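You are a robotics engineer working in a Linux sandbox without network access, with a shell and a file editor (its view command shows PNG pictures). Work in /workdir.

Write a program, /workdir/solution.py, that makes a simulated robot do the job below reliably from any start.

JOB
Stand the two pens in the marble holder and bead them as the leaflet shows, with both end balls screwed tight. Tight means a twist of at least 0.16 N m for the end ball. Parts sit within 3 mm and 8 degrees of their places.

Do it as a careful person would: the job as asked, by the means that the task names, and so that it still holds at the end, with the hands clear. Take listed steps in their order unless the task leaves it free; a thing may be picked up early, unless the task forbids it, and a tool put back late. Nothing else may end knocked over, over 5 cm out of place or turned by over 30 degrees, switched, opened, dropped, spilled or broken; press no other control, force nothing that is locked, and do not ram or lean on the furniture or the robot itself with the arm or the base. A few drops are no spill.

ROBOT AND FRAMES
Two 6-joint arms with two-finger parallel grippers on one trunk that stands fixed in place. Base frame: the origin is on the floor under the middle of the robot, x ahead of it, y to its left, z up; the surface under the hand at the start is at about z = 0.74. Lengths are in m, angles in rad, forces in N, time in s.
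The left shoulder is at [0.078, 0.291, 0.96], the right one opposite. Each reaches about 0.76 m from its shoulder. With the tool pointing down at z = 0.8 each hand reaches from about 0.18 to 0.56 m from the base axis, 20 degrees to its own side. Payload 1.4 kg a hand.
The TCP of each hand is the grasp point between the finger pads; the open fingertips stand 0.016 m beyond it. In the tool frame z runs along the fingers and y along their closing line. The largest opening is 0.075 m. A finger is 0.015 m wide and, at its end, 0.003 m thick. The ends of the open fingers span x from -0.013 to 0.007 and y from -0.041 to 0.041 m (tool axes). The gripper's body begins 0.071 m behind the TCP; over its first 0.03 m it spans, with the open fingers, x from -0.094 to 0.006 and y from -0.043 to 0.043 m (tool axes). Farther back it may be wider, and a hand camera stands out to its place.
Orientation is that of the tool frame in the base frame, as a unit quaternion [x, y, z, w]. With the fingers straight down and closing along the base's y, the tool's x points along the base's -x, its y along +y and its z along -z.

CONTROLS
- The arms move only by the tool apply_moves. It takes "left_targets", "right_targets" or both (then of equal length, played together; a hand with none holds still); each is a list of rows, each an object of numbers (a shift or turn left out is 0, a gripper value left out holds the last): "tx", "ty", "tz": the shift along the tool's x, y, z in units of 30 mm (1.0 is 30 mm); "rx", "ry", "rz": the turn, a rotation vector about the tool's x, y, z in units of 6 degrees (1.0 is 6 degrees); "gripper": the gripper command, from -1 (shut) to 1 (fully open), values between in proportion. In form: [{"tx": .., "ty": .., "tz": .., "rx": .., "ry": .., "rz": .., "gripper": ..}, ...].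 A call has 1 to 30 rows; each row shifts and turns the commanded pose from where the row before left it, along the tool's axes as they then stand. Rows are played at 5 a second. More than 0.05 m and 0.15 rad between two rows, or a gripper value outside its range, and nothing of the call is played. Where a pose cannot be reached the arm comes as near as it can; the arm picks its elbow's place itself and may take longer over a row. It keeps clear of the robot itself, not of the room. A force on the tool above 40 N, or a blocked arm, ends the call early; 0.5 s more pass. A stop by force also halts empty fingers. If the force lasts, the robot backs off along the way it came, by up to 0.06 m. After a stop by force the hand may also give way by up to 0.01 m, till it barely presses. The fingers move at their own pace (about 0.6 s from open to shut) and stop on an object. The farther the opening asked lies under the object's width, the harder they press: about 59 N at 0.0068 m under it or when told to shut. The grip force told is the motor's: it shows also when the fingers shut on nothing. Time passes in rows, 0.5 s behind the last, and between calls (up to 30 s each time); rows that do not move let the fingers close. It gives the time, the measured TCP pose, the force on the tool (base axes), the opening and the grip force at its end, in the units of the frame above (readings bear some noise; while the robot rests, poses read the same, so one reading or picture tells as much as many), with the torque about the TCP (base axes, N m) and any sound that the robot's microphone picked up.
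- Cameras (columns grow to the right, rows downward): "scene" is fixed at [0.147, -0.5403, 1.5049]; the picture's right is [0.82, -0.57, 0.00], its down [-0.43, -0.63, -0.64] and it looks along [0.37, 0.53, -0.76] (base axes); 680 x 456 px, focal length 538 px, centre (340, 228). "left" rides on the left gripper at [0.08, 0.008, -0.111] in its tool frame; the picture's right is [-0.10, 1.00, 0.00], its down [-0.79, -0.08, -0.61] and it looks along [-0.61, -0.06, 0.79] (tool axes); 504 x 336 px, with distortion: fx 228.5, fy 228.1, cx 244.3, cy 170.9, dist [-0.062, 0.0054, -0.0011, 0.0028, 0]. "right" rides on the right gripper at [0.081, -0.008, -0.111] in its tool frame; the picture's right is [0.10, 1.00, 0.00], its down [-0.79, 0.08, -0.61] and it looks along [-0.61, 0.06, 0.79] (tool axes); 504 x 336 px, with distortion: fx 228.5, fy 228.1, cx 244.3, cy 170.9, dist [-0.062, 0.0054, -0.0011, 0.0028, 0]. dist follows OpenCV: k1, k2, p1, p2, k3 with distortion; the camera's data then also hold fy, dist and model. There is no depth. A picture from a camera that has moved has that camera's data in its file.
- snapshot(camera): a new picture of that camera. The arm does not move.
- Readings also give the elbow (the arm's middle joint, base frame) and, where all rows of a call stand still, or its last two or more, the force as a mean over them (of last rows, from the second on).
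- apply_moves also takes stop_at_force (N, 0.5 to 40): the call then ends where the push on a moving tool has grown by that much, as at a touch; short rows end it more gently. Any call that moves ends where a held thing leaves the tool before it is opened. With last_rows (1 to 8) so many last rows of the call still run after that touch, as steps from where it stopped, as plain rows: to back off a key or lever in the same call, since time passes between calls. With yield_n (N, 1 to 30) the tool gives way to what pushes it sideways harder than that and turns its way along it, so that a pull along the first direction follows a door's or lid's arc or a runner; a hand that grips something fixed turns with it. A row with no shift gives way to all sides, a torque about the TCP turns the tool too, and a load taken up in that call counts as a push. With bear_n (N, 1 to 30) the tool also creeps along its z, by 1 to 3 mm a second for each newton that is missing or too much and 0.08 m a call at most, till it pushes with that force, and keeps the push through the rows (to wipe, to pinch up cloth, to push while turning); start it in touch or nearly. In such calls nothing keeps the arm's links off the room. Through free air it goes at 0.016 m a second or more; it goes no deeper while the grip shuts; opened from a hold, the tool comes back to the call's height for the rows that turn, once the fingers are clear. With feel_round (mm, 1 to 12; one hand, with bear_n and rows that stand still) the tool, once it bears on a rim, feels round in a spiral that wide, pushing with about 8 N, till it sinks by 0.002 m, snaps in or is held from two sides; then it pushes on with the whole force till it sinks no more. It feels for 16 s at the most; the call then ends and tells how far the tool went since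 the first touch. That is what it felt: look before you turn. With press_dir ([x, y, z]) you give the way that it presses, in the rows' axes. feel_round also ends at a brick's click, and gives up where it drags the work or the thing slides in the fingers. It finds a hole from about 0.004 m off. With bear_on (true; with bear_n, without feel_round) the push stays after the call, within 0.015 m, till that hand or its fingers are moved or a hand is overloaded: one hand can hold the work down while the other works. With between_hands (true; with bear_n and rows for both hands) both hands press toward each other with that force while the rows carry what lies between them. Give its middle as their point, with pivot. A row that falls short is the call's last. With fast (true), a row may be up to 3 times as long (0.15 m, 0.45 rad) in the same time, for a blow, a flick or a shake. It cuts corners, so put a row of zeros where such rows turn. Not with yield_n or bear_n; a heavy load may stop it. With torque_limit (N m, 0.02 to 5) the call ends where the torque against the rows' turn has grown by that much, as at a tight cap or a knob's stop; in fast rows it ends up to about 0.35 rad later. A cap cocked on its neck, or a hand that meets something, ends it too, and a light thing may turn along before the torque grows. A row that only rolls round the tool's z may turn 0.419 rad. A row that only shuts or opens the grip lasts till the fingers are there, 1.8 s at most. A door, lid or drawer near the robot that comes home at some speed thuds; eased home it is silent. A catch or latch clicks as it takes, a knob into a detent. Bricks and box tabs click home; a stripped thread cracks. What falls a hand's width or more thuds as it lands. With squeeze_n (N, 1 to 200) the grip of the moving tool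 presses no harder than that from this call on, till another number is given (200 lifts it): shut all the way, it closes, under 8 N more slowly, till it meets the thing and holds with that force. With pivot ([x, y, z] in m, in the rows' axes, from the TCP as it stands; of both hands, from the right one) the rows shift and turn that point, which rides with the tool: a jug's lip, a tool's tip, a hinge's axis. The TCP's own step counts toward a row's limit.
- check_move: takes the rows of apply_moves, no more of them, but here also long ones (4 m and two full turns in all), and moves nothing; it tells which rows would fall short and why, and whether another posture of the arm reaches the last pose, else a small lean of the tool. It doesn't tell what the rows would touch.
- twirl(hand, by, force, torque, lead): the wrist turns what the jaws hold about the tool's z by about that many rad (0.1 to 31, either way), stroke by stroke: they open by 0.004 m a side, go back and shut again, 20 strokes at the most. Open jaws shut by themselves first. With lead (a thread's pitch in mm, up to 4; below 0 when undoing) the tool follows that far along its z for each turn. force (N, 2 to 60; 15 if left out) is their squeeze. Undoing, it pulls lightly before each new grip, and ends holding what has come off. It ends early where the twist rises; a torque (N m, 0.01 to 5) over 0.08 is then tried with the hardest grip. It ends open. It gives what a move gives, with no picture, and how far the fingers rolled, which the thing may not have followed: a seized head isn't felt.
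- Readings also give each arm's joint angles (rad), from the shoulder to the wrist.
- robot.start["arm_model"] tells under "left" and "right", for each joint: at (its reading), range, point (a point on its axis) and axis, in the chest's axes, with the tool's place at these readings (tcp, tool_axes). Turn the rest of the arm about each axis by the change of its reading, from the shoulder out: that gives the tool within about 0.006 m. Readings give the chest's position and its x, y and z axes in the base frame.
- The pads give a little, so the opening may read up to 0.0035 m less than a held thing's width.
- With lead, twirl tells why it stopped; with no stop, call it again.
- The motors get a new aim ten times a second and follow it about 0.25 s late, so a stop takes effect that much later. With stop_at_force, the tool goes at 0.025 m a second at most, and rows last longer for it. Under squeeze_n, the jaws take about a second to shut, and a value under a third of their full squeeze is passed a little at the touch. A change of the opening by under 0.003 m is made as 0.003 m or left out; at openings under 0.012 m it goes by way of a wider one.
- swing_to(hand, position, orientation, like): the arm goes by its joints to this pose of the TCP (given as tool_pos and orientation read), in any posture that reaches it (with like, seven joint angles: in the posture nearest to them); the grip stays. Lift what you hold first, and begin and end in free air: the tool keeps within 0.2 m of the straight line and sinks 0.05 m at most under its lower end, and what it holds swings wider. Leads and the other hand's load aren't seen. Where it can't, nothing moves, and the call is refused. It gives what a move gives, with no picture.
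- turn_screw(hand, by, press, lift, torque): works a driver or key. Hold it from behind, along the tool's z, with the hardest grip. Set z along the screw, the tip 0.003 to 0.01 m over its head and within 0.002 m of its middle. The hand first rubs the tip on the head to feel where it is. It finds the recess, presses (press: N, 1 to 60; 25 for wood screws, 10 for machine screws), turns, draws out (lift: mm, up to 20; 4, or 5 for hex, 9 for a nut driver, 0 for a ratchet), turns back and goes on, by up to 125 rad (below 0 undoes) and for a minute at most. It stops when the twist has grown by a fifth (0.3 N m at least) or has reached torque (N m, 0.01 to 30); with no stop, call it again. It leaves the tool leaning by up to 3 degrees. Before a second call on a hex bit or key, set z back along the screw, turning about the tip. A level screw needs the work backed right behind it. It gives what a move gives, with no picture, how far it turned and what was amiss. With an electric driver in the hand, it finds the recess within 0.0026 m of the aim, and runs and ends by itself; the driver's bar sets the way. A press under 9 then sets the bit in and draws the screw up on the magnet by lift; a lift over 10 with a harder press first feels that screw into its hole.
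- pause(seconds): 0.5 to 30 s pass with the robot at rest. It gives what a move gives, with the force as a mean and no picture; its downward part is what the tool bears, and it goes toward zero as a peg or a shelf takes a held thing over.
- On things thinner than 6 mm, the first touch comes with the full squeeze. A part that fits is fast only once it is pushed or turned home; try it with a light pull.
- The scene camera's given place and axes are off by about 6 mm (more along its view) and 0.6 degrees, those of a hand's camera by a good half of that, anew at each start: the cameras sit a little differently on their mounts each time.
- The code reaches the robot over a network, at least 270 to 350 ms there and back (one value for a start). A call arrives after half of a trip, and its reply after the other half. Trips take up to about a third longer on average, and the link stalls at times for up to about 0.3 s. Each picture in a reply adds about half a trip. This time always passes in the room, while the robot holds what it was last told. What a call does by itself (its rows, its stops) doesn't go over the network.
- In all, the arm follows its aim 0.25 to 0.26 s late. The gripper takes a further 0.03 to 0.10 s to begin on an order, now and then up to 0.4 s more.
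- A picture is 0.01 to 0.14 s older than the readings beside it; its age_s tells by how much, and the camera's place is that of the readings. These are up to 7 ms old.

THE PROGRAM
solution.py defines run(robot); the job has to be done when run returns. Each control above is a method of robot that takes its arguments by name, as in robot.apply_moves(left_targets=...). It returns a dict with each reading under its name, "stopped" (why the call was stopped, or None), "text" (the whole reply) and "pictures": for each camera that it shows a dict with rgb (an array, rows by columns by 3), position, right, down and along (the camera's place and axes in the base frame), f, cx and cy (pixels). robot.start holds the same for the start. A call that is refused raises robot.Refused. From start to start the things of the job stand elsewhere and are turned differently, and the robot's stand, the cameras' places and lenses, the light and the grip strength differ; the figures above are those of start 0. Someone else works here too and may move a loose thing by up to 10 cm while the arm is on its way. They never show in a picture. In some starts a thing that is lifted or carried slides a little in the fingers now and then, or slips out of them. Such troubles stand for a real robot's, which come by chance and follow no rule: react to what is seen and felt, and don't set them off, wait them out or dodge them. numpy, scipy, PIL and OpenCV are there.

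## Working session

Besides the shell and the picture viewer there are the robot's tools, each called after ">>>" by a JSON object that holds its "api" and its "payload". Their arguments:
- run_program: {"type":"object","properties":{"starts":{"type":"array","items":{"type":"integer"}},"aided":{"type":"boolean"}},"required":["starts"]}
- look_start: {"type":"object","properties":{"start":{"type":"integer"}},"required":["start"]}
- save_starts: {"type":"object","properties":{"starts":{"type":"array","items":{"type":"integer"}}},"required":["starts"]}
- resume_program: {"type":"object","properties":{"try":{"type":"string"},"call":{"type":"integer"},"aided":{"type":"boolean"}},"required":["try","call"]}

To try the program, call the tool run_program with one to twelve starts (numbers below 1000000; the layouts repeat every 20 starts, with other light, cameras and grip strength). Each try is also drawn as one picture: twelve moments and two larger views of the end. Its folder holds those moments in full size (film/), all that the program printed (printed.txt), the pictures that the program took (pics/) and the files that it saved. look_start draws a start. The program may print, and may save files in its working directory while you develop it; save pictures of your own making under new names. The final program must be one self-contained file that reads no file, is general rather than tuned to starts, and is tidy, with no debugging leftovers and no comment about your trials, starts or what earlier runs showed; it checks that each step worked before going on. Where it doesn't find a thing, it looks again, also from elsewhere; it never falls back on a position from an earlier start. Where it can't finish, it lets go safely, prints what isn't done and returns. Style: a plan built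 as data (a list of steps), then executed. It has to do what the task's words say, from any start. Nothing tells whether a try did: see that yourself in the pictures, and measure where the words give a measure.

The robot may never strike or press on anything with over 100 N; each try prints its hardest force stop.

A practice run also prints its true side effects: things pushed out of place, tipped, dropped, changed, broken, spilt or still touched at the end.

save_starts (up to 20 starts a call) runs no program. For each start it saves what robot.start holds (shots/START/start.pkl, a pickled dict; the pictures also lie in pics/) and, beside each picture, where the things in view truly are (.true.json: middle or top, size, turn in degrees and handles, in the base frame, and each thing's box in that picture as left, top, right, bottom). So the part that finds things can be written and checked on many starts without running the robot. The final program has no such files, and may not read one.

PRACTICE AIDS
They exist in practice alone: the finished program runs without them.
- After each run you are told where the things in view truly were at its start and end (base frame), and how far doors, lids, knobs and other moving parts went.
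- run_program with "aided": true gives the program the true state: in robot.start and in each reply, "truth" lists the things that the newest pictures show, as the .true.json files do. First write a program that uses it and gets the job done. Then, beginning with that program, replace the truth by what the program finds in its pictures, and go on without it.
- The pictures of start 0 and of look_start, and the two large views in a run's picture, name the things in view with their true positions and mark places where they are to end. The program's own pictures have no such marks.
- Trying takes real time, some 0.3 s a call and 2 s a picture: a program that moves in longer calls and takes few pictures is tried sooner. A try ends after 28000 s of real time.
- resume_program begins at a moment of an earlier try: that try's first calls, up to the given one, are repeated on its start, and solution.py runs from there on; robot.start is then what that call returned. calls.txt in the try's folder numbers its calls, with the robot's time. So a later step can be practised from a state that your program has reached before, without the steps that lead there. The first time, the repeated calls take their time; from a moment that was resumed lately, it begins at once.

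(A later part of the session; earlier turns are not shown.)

```bash
cd /workdir; wc -l src/*.py dev/*.py | tail -50; cat src/p1_core.py
```

```text
   421 src/p4_scene.py
   320 src/p5_plan.py
    93 src/p6_look.py
    27 dev/aik.py
     9 dev/build.py
    22 dev/cal0.py
    53 dev/choose.py
    12 dev/collect.py
    12 dev/data.py
    20 dev/devlog.py
     8 dev/fake.py
    16 dev/fing.py
    68 dev/gt.py
    71 dev/lib.py
    13 dev/mont.py
    37 dev/probe.py
    35 dev/probe2.py
  1708 dev/prog.py
    17 dev/replay.py
    10 dev/selfc.py
    53 dev/selfc2.py
     9 dev/showlog.py
    15 dev/survey0.py
    64 dev/sv.py
    18 dev/sweep.py
    12 dev/t1.py
     5 dev/t10.py
    10 dev/t11.py
    16 dev/t12.py
    23 dev/t13.py
    22 dev/t14.py
     7 dev/t15.py
    20 dev/t16.py
    12 dev/t17.py
    11 dev/t18.py
     5 dev/t19.py
    43 dev/t2.py
    27 dev/t20.py
     8 dev/t21.py
    11 dev/t22.py
    15 dev/t23.py
    11 dev/t3.py
    19 dev/t4.py
    17 dev/t5.py
    14 dev/t6.py
    22 dev/t7.py
    26 dev/t8.py
    20 dev/tips.py
    39 dev/xb.py
  4420 total
"""Stand two pens in the marble holder, bead them as the leaflet shows and screw on the end balls.

The arms' readings are several degrees off, so the program first surveys the table with both hand
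cameras and fits the arms' errors and the places of the parts to those pictures. It then works
through PLAN. Every step looks again before it acts, checks its result and is repeated if need be.
"""
import itertools
from contextlib import contextmanager
from dataclasses import dataclass, field, replace
from functools import cached_property

import cv2
import numpy as np
from scipy.optimize import linear_sum_assignment
from scipy.spatial.transform import Rotation

cv2.setNumThreads(1)


class Trouble(Exception):
    """A step could not be done, or did not have the effect that it should have."""


# ----------------------------------------------------------------------------------------------
# Geometry
# ----------------------------------------------------------------------------------------------

TABLE = 0.74
UP = np.array([0.0, 0.0, 1.0])


def dot(a, b):
    return np.einsum("...i,...i", a, b)


def norm(v):
    return np.sqrt(dot(v, v))


def unit(v):
    return v / np.maximum(norm(v), 1e-12)[..., None]


def largest(v):
    return np.maximum(np.maximum(v[..., 0], v[..., 1]), v[..., 2])


def level(angle):
    """The horizontal unit vector with this heading."""
    return np.stack([np.cos(angle), np.sin(angle), np.zeros_like(angle)], -1)


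def heading_of(v):
    return np.arctan2(v[..., 1], v[..., 0])


def turn(vector):
    """Rotation matrices from rotation vectors."""
    vector = np.asarray(vector, float)
    return Rotation.from_rotvec(vector.reshape(-1, 3)).as_matrix().reshape(vector.shape + (3,))


def turn_vector(matrix):
    return Rotation.from_matrix(matrix).as_rotvec()


def attitude(heading, pitch, roll=0.0):
    """Tool axes (columns), from radians. All zero is fingers down; pitch tips them ahead."""
    heading, pitch, roll = (np.asarray(a, float)[..., None]
                            for a in np.broadcast_arrays(heading, pitch, roll))
    ahead = level(heading[..., 0])
    left = np.cross(UP, ahead)
    side = np.cos(roll) * left + np.sin(roll) * UP
    down = np.sin(roll) * left - np.cos(roll) * UP
    z = np.cos(pitch) * down + np.sin(pitch) * ahead
    return np.stack([np.cross(side, z), side, z], -1)


def frame_along(z):
    """Some axes (columns) whose third one is z."""
    x = unit(np.cross(z, [1.0, 0.0, 0.0] if abs(z[2]) > 0.7 else UP))
    return np.stack([x, np.cross(z, x), z], -1)


def grid(*values):
    """All combinations of the given values, as one flat array for each argument."""
    return [a.ravel() for a in np.meshgrid(*values, indexing="ij")]


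def degrees_from(first, last, step):
    return np.radians(np.arange(first, last + 1e-6, step))


@dataclass
class Box:
    """An obstacle: a box with rounded edges, which makes it a ball or a rod if it is thin."""
    middle: np.ndarray
    half: tuple
    axes: np.ndarray = field(default_factory=lambda: np.eye(3))
    radius: float = 0.0

    def distance(self, points):
        beyond = np.abs((points - self.middle) @ self.axes) - self.half
        return norm(np.maximum(beyond, 0)) + np.minimum(largest(beyond), 0) - self.radius

    def hides(self, eye, points):
        """Whether the box lies between the eye and the points."""
        start, way = (eye - self.middle) @ self.axes, (points - eye) @ self.axes + 1e-9
        half = np.copysign(np.add(self.half, self.radius), way)
        enter, leave = largest((-half - start) / way), -largest((start - half) / way)
        return (enter < leave) & (enter < 1) & (leave > 0)


# ----------------------------------------------------------------------------------------------
# Arms
# ----------------------------------------------------------------------------------------------

SHOULDER_OUT, UPPER_ARM, FOREARM, FOREARM_BEND, WRIST = 0.02, 0.26407, 0.25226, 0.24004, 0.074
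TCP_FROM_WRIST = np.array([0.04403, 0.0, 0.16636])
JOINTS = [0, 1, 3, 4, 5, 6]
MID_POSTURE = np.array([0.5, 0.2, 1.8, 0.9, 1.57, 0.0])
FULLY_OPEN = 0.075
ROBOT_STAND = Box(np.array([-0.1, 0.0, 0.81]), (0.258, 0.6, 0.048))

# The hand as balls in the tool frame: x, z and radius for a finger; x, y, z and radius for the rest.
FINGER_BALLS = np.array([
    [0.003, 0.014, 0.002], [-0.005, 0.014, 0.002],
    [0.002, 0.005, 0.003], [-0.005, 0.005, 0.003], [-0.012, 0.005, 0.003],
    [0.001, -0.006, 0.004], [-0.010, -0.006, 0.004], [-0.020, -0.006, 0.004],
    [0.000, -0.018, 0.005], [-0.015, -0.018, 0.005], [-0.029, -0.018, 0.005],
    [-0.003, -0.034, 0.009], [-0.022, -0.034, 0.008], [-0.042, -0.036, 0.007],
    [-0.008, -0.056, 0.014], [-0.035, -0.056, 0.013], [-0.060, -0.052, 0.011],
    [-0.084, -0.056, 0.010]])
PALM_BALLS = np.array(
    [[x, y, -0.086, 0.019] for x in (-0.011, -0.044, -0.077) for y in (-0.026, 0.0, 0.026)]
    + [[-0.044, 0, -0.125, 0.036], [-0.044, 0, -0.166, 0.042],
       [0.022, 0, -0.112, 0.010], [0.052, 0, -0.116, 0.012], [0.083, 0, -0.122, 0.017]])
LINK_RADIUS = 0.047

# What the readings leave out, as slices of an arm's error vector, and how large each part may be.
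OFFSET, SAG, GAIN = slice(0, 6), slice(6, 12), slice(12, 18)
BASE_TURN, BASE_SHIFT, LENS_TURN, LENS_SHIFT = (slice(i, i + 3) for i in (18, 21, 24, 27))
ERROR_SPREAD = np.r_[[0.02] * 3, [0.05] * 3, [0.003] * 3, [0.015] * 3, [0.012] * 6,
                     [0.015] * 3, [0.008] * 3, [0.005] * 3, [0.0005] * 3]


class Arm:
    """One arm: its kinematics, the errors of its readings and its present state.

    Joint vectors are always as read. Poses are true ones unless their name says 'read'.
    """

    def __init__(self, name, start):
        self.name = name
        self.side = 1 if name == "right" else -1
        self.base = np.array([0.06, -0.3 * self.side, 0.96])
        self.low, self.high = np.array(start["arm_model"][name]["range"])[JOINTS].T
        self.error = np.zeros(len(ERROR_SPREAD))
        self.expected_error = np.zeros(len(ERROR_SPREAD))
        self.table_tone = np.zeros(3, np.float32)
        self.play = np.array([0.002, 0.003, 0.004, 0.012, 0.005, 0.004])
        self.lag = np.zeros(6)
        self.load = np.zeros((0, 4))
        self.mounts = []
        self.read(start)
        self.aim = self.q.copy()
        self.note_mount(start["pictures"][name])

    def read(self, reply):
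        """Take over the readings of a reply."""
        axes = self.chain(np.array(reply[f"{self.name}_joint angles"])[JOINTS])[1]
        self.q = self.solve(np.array(reply[f"{self.name}_tool_pos"]), axes)[0]
        self.width = reply[f"{self.name}_gripper_width"]
        self.squeeze = reply[f"{self.name}_grasp_force"]
        self.force = np.array(reply[f"{self.name}_wrist_force"])
        self.torque = np.array(reply[f"{self.name}_wrist_torque"])

    def note_mount(self, picture):
        """Average where the pictures' data put the camera in the tool frame."""
        point, axes = self.chain(self.q)[:2]
        lens = np.stack([picture[key] for key in ("right", "down", "along")], -1)
        self.mounts.append(np.r_[axes.T @ (picture["position"] - point), turn_vector(axes.T @ lens)])
        mean = np.mean(self.mounts, 0)
        self.mount_read = mean[:3], turn(mean[3:])

    def chain(self, q):
        """Forward kinematics: the TCP, the tool's axes, and each joint's point and axis."""
        q = np.asarray(q, float)
        out = level(self.side * q[..., 0])
        across = np.cross(UP, out)

        def link(angle):
            return np.sin(angle)[..., None] * out + np.cos(angle)[..., None] * UP

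        tilt = q[..., 1:4].sum(-1)
        shoulder = self.base + SHOULDER_OUT * out
        elbow = shoulder + UPPER_ARM * link(q[..., 1])
        knuckle = elbow + FOREARM * link(q[..., 1] + q[..., 2] - FOREARM_BEND)
        wrist = knuckle + WRIST * link(tilt)
        swing, spin = self.side * (np.pi / 2 - q[..., 4:5]), self.side * q[..., 5:6]
        hinge = link(tilt + np.pi / 2)
        z = np.cos(swing) * link(tilt) + np.sin(swing) * across
        x = np.cos(spin) * hinge + np.sin(spin) * np.cross(z, hinge)
        axes = np.stack([x, np.cross(z, x), z], -1)
        points = np.stack([self.base + 0 * out, shoulder, elbow, knuckle, wrist, wrist], -2)
        pivots = np.stack([self.side * UP + 0 * out, across, across, across,
                           self.side * hinge, self.side * z], -2)
        return wrist + axes @ TCP_FROM_WRIST, axes, points, pivots

    def solve(self, point, axes):
        """Inverse kinematics: the joints, and how far (rad) they stay from their limits."""
        wrist = point - axes @ TCP_FROM_WRIST - self.base
        bearing = heading_of(wrist)
        out = level(bearing)
        x, y, z = np.moveaxis(np.broadcast_to(axes, wrist.shape + (3,)), -1, 0)
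        tilt = np.arctan2(dot(z, out), z[..., 2]) % (2 * np.pi)
        far = norm(wrist[..., :2]) - SHOULDER_OUT - WRIST * np.sin(tilt)
        high = wrist[..., 2] - WRIST * np.cos(tilt)
        cosine = (far**2 + high**2 - UPPER_ARM**2 - FOREARM**2) / (2 * UPPER_ARM * FOREARM)
        bend = np.arccos(np.clip(cosine, -1, 1))
        lift = np.arctan2(far, high) - np.arctan2(FOREARM * np.sin(bend),
                                                  UPPER_ARM + FOREARM * np.cos(bend))
        hinge = np.cos(tilt)[..., None] * out - np.sin(tilt)[..., None] * UP
        swing = np.arcsin(np.clip(dot(z, np.cross(UP, out)), -1, 1))
        q = np.stack([self.side * bearing, lift, bend + FOREARM_BEND,
                      tilt - lift - bend - FOREARM_BEND, np.pi / 2 - self.side * swing,
                      self.side * np.arctan2(-dot(y, hinge), dot(x, hinge))], -1)
        slack = np.minimum(np.minimum(q - self.low, self.high - q).min(-1), bend - 0.25)
        return q, np.minimum(slack, 1.3 - np.abs(swing))

    def error_terms(self, q):
        """What the offset, the sag and the gain of each joint are multiplied by."""
        tcp, _, points, pivots = self.chain(q)
        shoulder, elbow, knuckle, wrist = (points[..., i, :] for i in (1, 2, 3, 4))
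        masses = [((shoulder + elbow) / 2, 1.4, 2), ((elbow + knuckle) / 2, 1.0, 3),
                  ((knuckle + wrist) / 2, 0.45, 4), (wrist, 0.4, 5), (0.6 * wrist + 0.4 * tcp, 0.7, 6)]
        weight = sum(-9.81 * mass * (np.arange(6) < carried_by)
                     * np.cross(pivots, middle[..., None, :] - points)[..., 2]
                     for middle, mass, carried_by in masses)
        return np.stack([np.ones_like(weight), weight, q - MID_POSTURE], -2)

    def joint_error(self, q):
        return (self.error_terms(q) * self.error[:GAIN.stop].reshape(3, 6)).sum(-2)

    def true_chain(self, q):
        """Like chain, but where the arm truly is at these readings."""
        tcp, axes, points, pivots = self.chain(q + self.joint_error(q))
        skew, base = turn(self.error[BASE_TURN]), self.base + self.error[BASE_SHIFT]
        return ((tcp - self.base) @ skew.T + base, skew @ axes,
                (points - self.base) @ skew.T + base, pivots @ skew.T)

    def pose(self, q=None):
        return self.true_chain(self.q if q is None else q)[:2]

    def joints_for(self, point, axes):
        """The readings that put the tool at a true pose, and their distance from the limits."""
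        skew = turn(self.error[BASE_TURN])
        true, slack = self.solve((point - self.base - self.error[BASE_SHIFT]) @ skew + self.base,
                                 skew.T @ axes)
        q = true - self.joint_error(true - self.joint_error(true))
        room = np.minimum(np.minimum(q - self.low, self.high - q).min(-1),
                          q[..., 2] - FOREARM_BEND - 0.25)
        return q, np.minimum(room, slack + 0.1)

    def mount(self):
        """The camera's true place and axes in the tool frame."""
        point, axes = self.mount_read
        skew = turn(self.error[LENS_TURN])
        return skew @ point + self.error[LENS_SHIFT], skew @ axes

    def camera(self, q):
        tcp, axes = self.pose(q)
        point, lens = self.mount()
        return tcp + axes @ point, axes @ lens

    def sight(self, q, rays, points):
        """By how much (rad) the rays of pictures taken at q miss these points, and how that
        changes with the points and with the arm's errors."""
        tcp, axes, joints, pivots = self.true_chain(q)
        shift, lens = self.mount()
        reach = points - tcp - axes @ shift
        first = unit(np.cross(rays, [0.0, 1.0, 0.0]))
        across = np.stack([first, np.cross(rays, first)], -2) @ np.swapaxes(axes @ lens, -1, -2)
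        by_point = across / norm(reach)[:, None, None]
        by_joint = np.cross(pivots, points[:, None] - joints)[:, None] * self.error_terms(q)[..., None]
        fixed, tool = np.broadcast_to(np.eye(3), axes.shape), np.swapaxes(axes, -1, -2)
        moves = np.concatenate([by_joint.reshape(len(points), -1, 3),
                                np.cross(fixed, (points - self.base)[:, None]), fixed,
                                np.cross(tool, (points - tcp)[:, None]), tool], 1)
        return dot(by_point, reach[:, None]), by_point, -by_point @ np.swapaxes(moves, -1, -2)

    def hand_balls(self, width):
        """The hand and its load as rows of x, y, z (tool frame) and radius."""
        x, z, radius = FINGER_BALLS.T
        fingers = [np.stack([x, sign * (width / 2 + radius), z, radius], -1) for sign in (-1, 1)]
        return np.vstack(fingers + [PALM_BALLS, self.load])

    def balls(self, chain, width):
        """Middles and radii of balls that fill the hand and the forearm, hand first."""
        tcp, axes, points, _ = chain
        hand = self.hand_balls(width)
        share = np.linspace(0, 1, 5)[:, None]
        forearm = points[..., 3:4, :] * (1 - share) + points[..., 2:3, :] * share
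        middles = tcp[..., None, :] + hand[:, :3] @ np.swapaxes(axes, -1, -2)
        return np.concatenate([middles, forearm], -2), np.r_[hand[:, 3], [LINK_RADIUS] * 5]

    def self_clearance(self, q, width, other, other_q=None, other_width=None):
        """Room (m) to the stand, to the own upper arm and to the other arm, as read and in truth."""
        chain = self.chain(q)
        middles, radii = self.balls(chain, width)
        room = (ROBOT_STAND.distance(middles) - radii).min(-1) - 0.005
        hand, shoulder = middles[..., :-5, :], chain[2][..., 1:2, :]
        for start, way in ((shoulder, chain[2][..., 2:3, :] - shoulder), (self.base, -0.1 * UP)):
            share = np.clip(dot(hand - start, way) / dot(way, way), 0, 1)[..., None]
            room = np.minimum(room, (norm(hand - start - share * way) - radii[:-5]).min(-1) - 0.065)
        other_q = other.q if other_q is None else other_q
        for ours, chain in ((middles, other.chain(other_q)),
                            (self.balls(self.true_chain(q), width)[0], other.true_chain(other_q))):
            theirs, their_radii = other.balls(chain, other_width or other.width)
            squares = dot(ours, ours)[..., None] + dot(theirs, theirs) - 2 * ours @ theirs.T
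            gaps = np.sqrt(np.maximum(squares, 0)) - radii[:, None] - their_radii
            room = np.minimum(room, gaps.min((-1, -2)) - 0.008)
        return room

    def clearance(self, q, width, obstacles):
        """Room (m) to the table and the obstacles, less a margin that grows away from the tips."""
        middles, radii = self.balls(self.true_chain(q), width)
        reach = norm(self.hand_balls(0)[:, :3] - [0, 0, 0.014])
        radii = radii + np.r_[np.minimum(0.04 * reach, 0.006), [0.01] * 5]
        room = (middles[..., 2] - TABLE - radii).min(-1)
        flat, size = middles.reshape(-1, 3), np.tile(radii, room.size)
        gaps = np.full(len(flat), np.inf)
        for box in obstacles:
            extent = np.abs(box.axes) @ box.half + box.radius + 0.03
            near = np.flatnonzero(flat[:, 2] - size < box.middle[2] + extent[2])
            near = near[(np.abs(flat[near, :2] - box.middle[:2]) < extent[:2] + size[near, None]).all(-1)]
            gaps[near] = np.minimum(gaps[near], box.distance(flat[near]) - size[near])
        return np.minimum(np.minimum(room, 0.03), gaps.reshape(middles.shape[:-1]).min(-1))


# ----------------------------------------------------------------------------------------------
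# Motion
# ----------------------------------------------------------------------------------------------

ROW_KEYS = ("tx", "ty", "tz", "rx", "ry", "rz")
ROW_UNITS = np.r_[[0.03] * 3, [np.radians(6)] * 3]
FAST, STEADY, SLOW, CREEP = 1.0, 0.6, 0.25, 0.05


class Motion:
    """Drives the arms, making up for the play that friction leaves in their joints."""

    def __init__(self, robot):
        self.robot = robot
        self.arms = [Arm(name, robot.start) for name in ("left", "right")]

    def other(self, arm):
        return self.arms[arm is self.arms[0]]

    def call(self, control, **arguments):
        try:
            reply = getattr(self.robot, control)(**arguments)
        except self.robot.Refused as refusal:
            raise Trouble(f"the robot refused {control}: {refusal}") from None
        for arm in self.arms:
            arm.read(reply)
        return reply

    def rows(self, arm, path, pace):
        """Rows that lead the joints along a path, easing out at its end."""
        path = np.vstack([arm.q, path])
        fine = np.vstack([np.linspace(a, b, int(np.abs(b - a).max() / 0.02) + 2)[:-1]
                          for a, b in zip(path, path[1:])] + [path[-1]])
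        tcp, axes = arm.chain(fine)[:2]
        swing = norm(turn_vector(np.swapaxes(axes[:-1], 1, 2) @ axes[1:]))
        cost = np.max([norm(np.diff(tcp, axis=0)) / 0.036, swing / 0.115,
                       np.abs(np.diff(fine, axis=0)).max(1) / 0.15], 0) / pace
        spent = np.r_[0, np.cumsum(cost + 1e-9)]
        brake = min(0.25, 0.2 * spent[-1]) if spent[-1] > 0.3 * CREEP / pace + 0.05 else 0
        count = int(np.ceil(spent[-1] - brake))
        marks = np.r_[np.linspace(0, spent[-1] - brake, count + 1)[1:], [spent[-1]] * bool(brake)]
        rows, last = [], arm.q
        for mark in marks:
            q = np.array([np.interp(mark, spent, joint) for joint in fine.T])
            lag = np.clip(arm.lag + 6 * (q - last), -arm.play, arm.play)
            aim = arm.aim + q - last + lag - arm.lag
            (before, after), (old, new) = arm.chain([arm.aim, aim])[:2]
            step = np.r_[old.T @ (after - before), turn_vector(old.T @ new)] / ROW_UNITS
            rows.append(dict(zip(ROW_KEYS, step.tolist())))
            arm.aim, arm.lag, last = aim, lag, q
        return rows

    def follow(self, arm, path, pace=STEADY, touch=None):
        """Move along a path of joints. With touch (N), stop at that force and tell if it did."""
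        rows = self.rows(arm, path, pace)
        options = {"stop_at_force": touch} if touch else {}
        for part in np.array_split(np.arange(len(rows)), (len(rows) + 29) // 30):
            reply = self.call("apply_moves", **{f"{arm.name}_targets": [rows[i] for i in part]},
                              **options)
            short = "out of reach" in reply["text"]
            if reply["stopped"] or short:
                arm.aim, arm.lag = arm.q.copy(), np.zeros(6)
                if touch and not short:
                    return True
                raise Trouble(f"the {arm.name} arm stopped: {reply['stopped'] or 'out of reach'}")
        return False

    def line(self, arm, point, axes=None, start=None):
        """Joints along a straight line to a pose, and the least distance from the limits."""
        begin, old = arm.pose(start)
        swing = np.zeros(3) if axes is None else turn_vector(axes @ old.T)
        count = int(max(norm(point - begin) / 0.01, norm(swing) / 0.08)) + 1
        share = np.arange(1, count + 1)[:, None] / count
        path, slack = arm.joints_for(begin + share * (point - begin), turn(share * swing) @ old)
        return path, slack.min()

    def slide(self, arm, point, axes=None, pace=SLOW, touch=None):
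        """Move the tool along a straight line."""
        path, slack = self.line(arm, point, axes)
        if slack < 0:
            raise Trouble(f"the {arm.name} arm cannot reach along the line")
        return self.follow(arm, path, pace, touch)

    def settle(self, arm, point, axes, tolerance=0.0005, tries=3):
        """Nudge the tool till the readings put it at a pose."""
        for _ in range(tries):
            if norm(arm.pose()[0] - point) < tolerance:
                break
            self.slide(arm, point, axes)

    def grip(self, arm, width, squeeze=200):
        row = {"gripper": 2 * width / FULLY_OPEN - 1}
        self.call("apply_moves", **{f"{arm.name}_targets": [row]}, squeeze_n=squeeze)

    def room(self, arm, q, obstacles, width=None):
        width = arm.width if width is None else width
        return np.minimum(arm.clearance(q, width, obstacles),
                          arm.self_clearance(q, width, self.other(arm)))

    def raised(self, arm, q, height):
        """A posture about that much above the given one, drawn in if the arm needs it."""
        point, axes = arm.pose(q)
        inward = -unit((point - arm.base) * [1, 1, 0])
        options, slack = arm.joints_for(
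            point + height * UP + np.array([0, 0.03, -0.03, 0.06, 0.1])[:, None] * inward, axes)
        return options[np.argmax(slack > 0.05)] if (slack > 0.05).any() else q

    def route(self, arm, goal, obstacles):
        """A path of joints to the goal that keeps clear of everything, or None."""
        ends = self.room(arm, np.array([arm.q, goal]), obstacles)
        chance = np.random.default_rng(0)
        high = [self.raised(arm, q, rise) for rise in (0.04, 0.09, 0.15) for q in (arm.q, goal)]
        vias = itertools.chain(
            [[]], ([q] for q in high[:4]), (high[i:i + 2] for i in (0, 2, 4)),
            ([high[2 * chance.integers(3)],
              np.clip((arm.q + goal) / 2 + chance.normal([0, -0.3, 0, 0, 0, 0], 0.3),
                      arm.low + 0.3, arm.high - 0.3),
              high[2 * chance.integers(3) + 1]] for _ in range(40)))
        for via in vias:
            stops = [arm.q] + via + [goal]
            path = np.vstack([np.linspace(a, b, int(np.abs(b - a).max() / 0.025) + 2)[1:]
                              for a, b in zip(stops, stops[1:])])
            tcp = arm.chain(np.vstack([arm.q, path]))[0]
            gone = np.cumsum(norm(np.diff(tcp, axis=0)))
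            wanted = np.minimum(0.015, np.minimum(ends[0] + 0.15 * gone,
                                                  ends[1] + 0.15 * (gone[-1] - gone)) - 0.002)
            if (self.room(arm, path, obstacles) >= wanted).all():
                return path
        return None

    def travel(self, arm, goal, obstacles, pace=FAST):
        path = self.route(arm, goal, obstacles)
        if path is None:
            raise Trouble(f"the {arm.name} arm has no clear way")
        self.follow(arm, path, pace)
```

```bash
cd /workdir; cat src/p5_plan.py
```

```text
# ----------------------------------------------------------------------------------------------
# Choosing poses
# ----------------------------------------------------------------------------------------------

HEADINGS, PITCHES = degrees_from(-180, 170, 10), degrees_from(-35, 50, 5)

# Poses of the left hand (x, y, z, then heading, pitch and roll in degrees); the right one mirrors them.
PARKED = (0.27, 0.40, 1.05, 10, 30, 0)
SURVEY = [(0.39, 0.29, 0.95, 5, 22, 0), (0.39, 0.32, 0.94, -70, 20, -5), (0.42, 0.08, 0.93, -105, 0, 15),
          (0.38, -0.04, 0.93, -45, 10, 0), (0.38, -0.02, 0.95, 0, 25, -5), (0.21, -0.07, 0.92, 10, 5, 5),
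          (0.23, 0.13, 0.98, 10, 25, -5), (0.35, 0.12, 0.92, 55, -10, -20), (0.28, 0.07, 0.92, 5, 35, -20),
          (0.30, 0.28, 0.92, -45, -10, 25)]
UNKNOWN_TABLE = Box(np.array([0.5, 0.0, TABLE]), (0.35, 0.6, 0.12))

HOVER, NEAR = 0.06, 0.022
PEN_GRIP, PEN_OPENING, PEN_PITCHES = 0.033, 0.024, degrees_from(65, 85, 10)
NOMINAL_SPOT = np.array([0.0, 0.0, 0.011])
BALL_SPOT, BALL_OPENING = np.array([-0.001, 0.0, 0.009]), 0.027
BARREL_SPOT, BARREL_GRIP, BARREL_OPENING = np.array([-0.001, 0.0, 0.011]), -0.018, 0.028
LONGEST_STROKE, SHORTEST_STROKE = np.radians(130), np.radians(35)


def posture(arm, x, y, z, heading, pitch, roll):
    axes = attitude(*np.radians([-arm.side * heading, pitch, -arm.side * roll]))
    return arm.joints_for(np.array([x, -arm.side * y, z]), axes)[0]


def rises(*heights):
    return np.array(heights)[:, None, None] * UP


def approach(axes, length):
    """Shifts of a tool from where it grips back along its fingers."""
    return -np.array([0, 0.002, length / 2, length])[:, None, None] * axes[..., 2]


def bead_spot(pitch, height, shift):
    """Where in the tool frame to hold a bead whose middle is that high above the fingers' floor."""
    x = -0.001 + 0.003 * np.sin(pitch) + shift
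    corner = np.where(pitch > 0, 0.006, -0.007)
    depth = (height - 0.0018 - (corner - x) * np.sin(pitch)) / np.cos(pitch)
    return np.stack([x, 0 * x, 0.016 - np.minimum(depth, 0.007)], -1)


def bead_opening(name):
    return KINDS[name].width + 0.009


def longest_run(flags):
    """The first index and the length of the longest unbroken run of true flags."""
    edges = np.flatnonzero(np.diff(np.r_[0, flags, 0])).reshape(-1, 2)
    return max(((first, last - first) for first, last in edges), key=lambda run: run[1], default=(0, 0))


@dataclass
class Grasp:
    """How an arm takes a thing: the tool's axes, the gripped spot in the tool frame, the opening."""
    arm: Arm
    axes: np.ndarray
    spot: np.ndarray
    opening: float
    cost: float

    def tool_at(self, point):
        """Where the TCP is when the gripped spot is at this point."""
        return point - self.axes @ self.spot


@dataclass
class Screwing:
    """One hand's hold on a pen's barrel, and the stroke of the other one on the end ball."""
    hold: Grasp
    turner: Arm
    pitch: float
    headings: np.ndarray
    cost: float


def cheapest(options):
    """The option that costs least, or None if none can be done."""
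    return min((option for option in options if np.isfinite(option.cost)),
               key=lambda option: option.cost, default=None)


class Planner:
    """Tries out many poses of a hand and picks those with most room to limits and obstacles."""

    def __init__(self, motion, scene):
        self.motion, self.scene, self.arms = motion, scene, motion.arms

    def costs(self, arm, points, axes, shifts, opening, obstacles):
        """For each tool pose a cost, infinite if it can't be taken at all of the shifts.

        The first shift may nearly touch; room at the second is rewarded. The other arm is parked.
        """
        q, slack = arm.joints_for(points + shifts, axes)
        slack, other = slack.min(0), self.motion.other(arm)
        cost = np.full(len(axes), np.inf)
        free = np.flatnonzero(slack > 0.06)
        for part in np.array_split(free, len(free) // 60 + 1) if len(free) else ():
            room = arm.clearance(q[:, part], opening, obstacles)
            own = arm.self_clearance(q[:, part], opening, other, posture(other, *PARKED)).min(0)
            cost[part] = np.where((room.min(0) > 0.0005) & (own > 0.002),
                                  2 * np.maximum(0.35 - slack[part], 0) + 20 * np.maximum(0.015 - own, 0)
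                                  + 150 * np.maximum(0.006 - room[1], 0), np.inf)
        return cost

    def table_grasps(self, arm, bead, place, floor=None):
        """Grasps for a bead at a place, each with the index of its pitch.

        With a floor, the fingertips stay above that height even if they then barely reach the bead.
        """
        heading, index, shift = grid(HEADINGS + heading_of(bead.axis), range(len(PITCHES)), [0, -0.0035, 0.0025])
        pitch = PITCHES[index]
        axes, opening = attitude(heading, pitch), bead_opening(bead.name)
        spots = bead_spot(pitch, place[2] - (floor or min(self.scene.floor_at(place), BOARD_TOP)), shift)
        cost = np.where(spots[:, 2] < (0.021 if floor else 0.0148), 0, np.inf)
        for tried in (shift == 0, shift != 0):
            tried &= np.isfinite(cost)
            cost[tried] = self.costs(arm, place - dot(axes, spots[:, None])[tried], axes[tried],
                                     rises(0, 0.005, NEAR, HOVER), opening + 0.001, self.scene.obstacles(bead))
            if np.isfinite(cost[tried]).sum() > 60:
                cost[shift != 0] = np.inf
        cost += 100 * np.maximum(spots[:, 2] - 0.012, 0) + 0.4 * (pitch - 0.3)**2 + 200 * np.abs(shift)
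        return [(Grasp(arm, axes[i], spots[i], opening, cost[i]), index[i]) for i in np.flatnonzero(np.isfinite(cost))]

    def threading_costs(self, arm, pen, name, axes, spot=NOMINAL_SPOT):
        """The costs of tool attitudes for lowering a bead onto a standing pen."""
        top = pen.at(ROD_END) + KINDS[name].foot * UP
        depth = pen.lowering(name)
        return self.costs(arm, top - axes @ spot, axes, rises(-depth, 0.002 - depth, 0.0, 0.03),
                          bead_opening(name), self.scene.obstacles(pen))

    def threading_pitches(self, pen, name):
        """For each arm and pitch, the cost of threading; less where there is a choice of headings."""
        costs = {}
        for arm in self.arms:
            cost = self.threading_costs(arm, pen, name, attitude(*grid(HEADINGS, PITCHES)))
            cost = np.sort(cost.reshape(len(HEADINGS), -1), 0)
            costs[arm] = cost[0] + 0.1 * np.minimum(cost[1:8], 1).sum(0)
        return costs

    def bead_grasp(self, bead, place, threading):
        """A grasp of an upright bead with which it can be threaded, given the costs of that."""
        return cheapest(replace(grasp, cost=grasp.cost + later[index])
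                        for arm, later in threading.items() if np.isfinite(later).any()
                        for grasp, index in self.table_grasps(arm, bead, place))

    def free_places(self, near, room, but):
        """Places on the bare table with room round them, handiest first."""
        points = area_grid(TABLE, np.array([[0.26, -0.3], [0.5, 0.3]]), 0.02).reshape(-1, 3)
        gap = np.min([box.distance(points + 0.008 * UP) for box in self.scene.obstacles(but)], 0)
        cost = norm((points - [0.34, 0, TABLE]) * [2, 1, 1]) + 0.3 * norm(points - near) - 3 * np.minimum(gap, 0.06)
        free = self.scene.on_table(points, 0.06) & (gap > room)
        return points[free][np.argsort(cost[free])]

    def transfer(self, bead, threading):
        """How to pick a bead up and where and how to set it down so that it is easier to thread.

        If it can't be stood upright in one go, it is laid so that this can be done next.
        """
        picks = [grasp for arm in self.arms for grasp, _ in self.table_grasps(arm, bead, bead.middle)]
        upright, best = replace(bead, axis=UP), (np.inf,)
        with self.scene.without(bead):
            for spot in self.free_places(bead.middle, 0.025, None)[:48:4] if picks else ():
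                place = spot + (bead.kind.foot + 0.001) * UP
                later = self.bead_grasp(upright, place, threading)
                for arm in self.arms if later else ():
                    own = [grasp for grasp in picks if grasp.arm is arm]
                    puts = [grasp for grasp, _ in self.table_grasps(arm, upright, place)] if own else []
                    if puts:
                        best = min(best, self.best_pair(bead, own, puts, place, later.cost), key=lambda b: b[0])
                if best[0] < 1.5:
                    break
        return best[1:] if np.isfinite(best[0]) else None

    @staticmethod
    def best_pair(bead, picks, puts, place, later):
        """The pick and the put, out of these, that leave a bead most nearly upright."""
        held = np.array([bead.axis @ grasp.axes for grasp in picks])
        axes = np.einsum("pij,gj->gpi", np.array([grasp.axes for grasp in puts]), held)
        tilt = np.arccos(np.clip(np.abs(axes[..., 2]) if bead.kind.mirrored else axes[..., 2], -1, 1))
        crosswise = np.abs(np.cross(unit((place - picks[0].arm.base) * [1, 1, 0]), axes)[..., 2])
        cost = np.where(tilt < 0.22, 4 * tilt, 5 + 2 * crosswise + 8 * np.abs(tilt - np.arccos(bead.axis[2])))
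        cost += np.add.outer([grasp.cost for grasp in picks], [grasp.cost for grasp in puts]) / 2 + later / 2
        i, k = np.unravel_index(np.argmin(cost), cost.shape)
        return cost[i, k], picks[i], puts[k], place

    def drag(self, bead):
        """A hold on the top of a bead that lies against an edge, and the way to draw it free."""
        options = []
        for arm in self.arms:
            for grasp, _ in self.table_grasps(arm, bead, bead.middle, self.scene.floor_at(bead.middle) + 0.01):
                options += [(grasp, side * 0.025 * grasp.axes[:, 1]) for side in (1, -1)]
        if not options:
            return None
        ways = np.array([way for _, way in options])
        gaps = np.min([box.distance(bead.middle + np.array([0.3, 1])[:, None, None] * ways)
                       for box in self.scene.obstacles(bead) if box.distance(bead.middle + 0.012 * UP) > 0
                       and box.middle[2] > self.scene.floor_at(bead.middle) - 0.001], 0)
        cost = np.array([grasp.cost for grasp, _ in options]) - 100 * np.minimum(gaps[1], 0.03)
        usable = (gaps[0] > bead.kind.width / 2) & self.scene.on_table(bead.middle + ways, 0.02)
        for i in np.flatnonzero(usable)[np.argsort(cost[usable])][:30]:
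            grasp, way = options[i]
            if np.isfinite(self.costs(grasp.arm, grasp.tool_at(bead.middle + way)[None], grasp.axes[None],
                                      rises(0, 0.005, HOVER), grasp.opening, self.scene.obstacles(bead))):
                return grasp, way
        return None

    def pen_grasps(self, arm, pen):
        """Grasps of a lying pen's rod, with which it stands upright at one of the pens' pitches."""
        spin, pitch, depth = grid(HEADINGS, PEN_PITCHES, [0.011, 0.007, 0.003])
        axes = frame_along(pen.axis) @ attitude(spin, pitch)
        spots = np.stack([-0.001 + 0 * depth, 0 * depth, 0.016 - depth], -1)
        cost = self.costs(arm, pen.at(PEN_GRIP) - dot(axes, spots[:, None]), axes,
                          rises(0, 0.005, NEAR, HOVER), PEN_OPENING, self.scene.obstacles(pen))
        cost += 60 * (0.011 - depth) + np.abs(axes[:, 2, 1]) + np.abs(pitch - PEN_PITCHES[1])
        return [(Grasp(arm, axes[i], spots[i], PEN_OPENING, cost[i]), pitch[i])
                for i in np.flatnonzero(np.isfinite(cost))]

    def insertion_costs(self, arm, hole, axes, spot=NOMINAL_SPOT):
        """The costs of tool attitudes for standing a pen in a hole and drawing the hand back."""
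        grip = self.scene.hole(hole) + (STANDING + PEN_GRIP - HOLDER_TOP) * UP
        shifts = np.concatenate([approach(axes, 0.03), np.broadcast_to(rises(0.075), (1, len(axes), 3))])
        return self.costs(arm, grip - axes @ spot, axes, shifts, PEN_OPENING, self.scene.obstacles())

    def pen_grasp(self, pen, hole):
        options = []
        for arm in self.arms:
            later = self.insertion_costs(arm, hole, attitude(*grid(HEADINGS, PEN_PITCHES)))
            later = dict(zip(PEN_PITCHES, later.reshape(len(HEADINGS), -1).min(0)))
            options += [replace(grasp, cost=grasp.cost + later[pitch]) for grasp, pitch in self.pen_grasps(arm, pen)]
        return cheapest(options)

    def screwing(self, pen):
        """The hold on a standing pen's barrel that leaves the other hand the longest stroke."""
        options, obstacles = [], self.scene.obstacles(pen)
        headings, pitches = degrees_from(-180, 175, 5), degrees_from(0, 60, 10)
        turning = attitude(*grid(headings, pitches))
        holding = attitude(*grid(HEADINGS, np.radians([65, 68, 71])))
        ball, barrel = pen.at(BALL_LOOSE) - turning @ BALL_SPOT, pen.at(BARREL_GRIP) - holding @ BARREL_SPOT
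        for arm in self.arms:
            other = self.motion.other(arm)
            holds = self.costs(other, barrel, holding, approach(holding, 0.045), BARREL_OPENING, obstacles)
            turns = self.costs(arm, ball, turning, rises(-0.004, -0.002, 0.03), BALL_OPENING, obstacles)
            able = np.flatnonzero(turns < 0.9)
            q = arm.joints_for(ball[able], turning[able])[0]
            for i in np.argsort(holds)[:min(24, np.isfinite(holds).sum()) if len(able) else 0]:
                free = np.zeros(len(turning), bool)
                free[able] = arm.self_clearance(q, BALL_OPENING, other, other.joints_for(barrel[i], holding[i])[0],
                                                2 * BARREL_RADIUS) > 0.006
                for pitch, flags in zip(pitches, free.reshape(len(headings), -1).T):
                    first, count = longest_run(flags)
                    spare = max(count - 1 - int(LONGEST_STROKE / np.radians(5)), 0)
                    stroke = headings[first + spare // 2:first + count - (spare + 1) // 2][::-1]
                    if count and np.ptp(stroke) > SHORTEST_STROKE:
                        options.append(Screwing(Grasp(other, holding[i], BARREL_SPOT, BARREL_OPENING, 0), arm, pitch,
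                                                stroke, holds[i] + 0.5 * pitch + 3 / np.ptp(stroke) - 0.02 * spare))
        return cheapest(options)

    def viewpoints(self, arm, target, distances, pitches, ups):
        """Free postures whose camera shows a target that far above the picture's middle, and their eyes."""
        heading, pitch, distance, up, side = grid(degrees_from(-150, 150, 15), np.radians(pitches), distances,
                                                  np.radians(ups), np.radians([-22, 0, 22]))
        wanted = (up > 0.1) | (np.abs(side) < 0.1)
        axes, rays = attitude(heading, pitch)[wanted], unit(np.c_[np.tan(side), -np.tan(up), 1 + 0 * up])[wanted]
        point, lens = arm.mount()
        eyes = target - dot(axes, (rays @ lens.T)[:, None]) * distance[wanted, None]
        q, slack = arm.joints_for(eyes - axes @ point, axes)
        free = np.flatnonzero(slack > 0.12)
        obstacles = self.scene.obstacles()
        free = free[arm.clearance(q[free], FULLY_OPEN, obstacles) > 0.018] if len(free) else free
        return q[free], eyes[free]

    def outlooks(self, target, distance, elevation, earlier, screens):
        """Arms and postures for a look down at a target from a side not yet tried, best first."""
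        options = []
        for arm in self.arms:
            q, eyes = self.viewpoints(arm, target, distance * np.array([1, 1.25, 1.6, 2.1]),
                                      [-25, -10, 5, 20, 35, 50], [10, 24])
            ways = unit(eyes - target)
            cost = (2 * np.log(norm(eyes - target) / distance) + 2 * (np.arcsin(ways[:, 2]) - elevation)**2
                    + 0.1 * norm(q - arm.q) + sum(2 * np.exp(-norm(ways - way) / 0.5) for way in earlier))
            for box in screens:
                cost += 10 * box.hides(target + 0.004 * UP, eyes)
            other = self.motion.other(arm)
            best = np.argsort(cost)[:40]
            best = best[arm.self_clearance(q[best], FULLY_OPEN, other, posture(other, *PARKED)) > 0.01]
            options += [(cost[i], arm, q[i]) for i in best[:3]]
        return [option[1:] for option in sorted(options, key=lambda option: option[0])]

    def watch_points(self, arm, target, ups):
        """Postures from which an arm's camera sees a place near the holder from the side."""
        q, eyes = self.viewpoints(arm, target, [0.18, 0.2, 0.23, 0.27, 0.32], [20, 35, 50, 65, 80], ups)
        return q, eyes, 8 * (norm(eyes - target) - 0.18)

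    def watched(self, grasp, attitudes, costs, target, rating):
        """The best attitude for the working hand, and a posture from which the other one watches it.

        rating(axes, eyes) tells how badly the eyes see what the hand does in that attitude.
        """
        arm, other = grasp.arm, self.motion.other(grasp.arm)
        q, eyes, far = self.watch_points(other, target, [0, 9])
        best = (np.inf, None, None)
        for i in np.argsort(costs)[:np.isfinite(costs).sum()]:
            working = arm.joints_for(target - attitudes[i] @ grasp.spot + rises(-0.02, 0.03)[:, 0], attitudes[i])[0]
            middles, radii = arm.balls(arm.true_chain(working[1]), arm.width)
            cost = far + rating(attitudes[i], eyes)
            for middle, radius in zip(middles[radii > 0.0105], radii[radii > 0.0105]):
                cost += 5 * Box(middle, (0, 0, 0), radius=radius).hides(target - 0.03 * UP, eyes)
            order = np.argsort(cost)[:60]
            for pose in working if len(order) else ():
                order = order[other.self_clearance(q[order], FULLY_OPEN, arm, pose) > 0.012] if len(order) else order
            option = (costs[i] + cost[order[0]], i, q[order[0]]) if len(order) else (costs[i] + 9, i, None)
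            best = min(best, option, key=lambda option: option[0])
        if best[1] is None:
            raise Trouble(f"the {arm.name} hand cannot get there the way it holds the part")
        return attitudes[best[1]], best[2]
```

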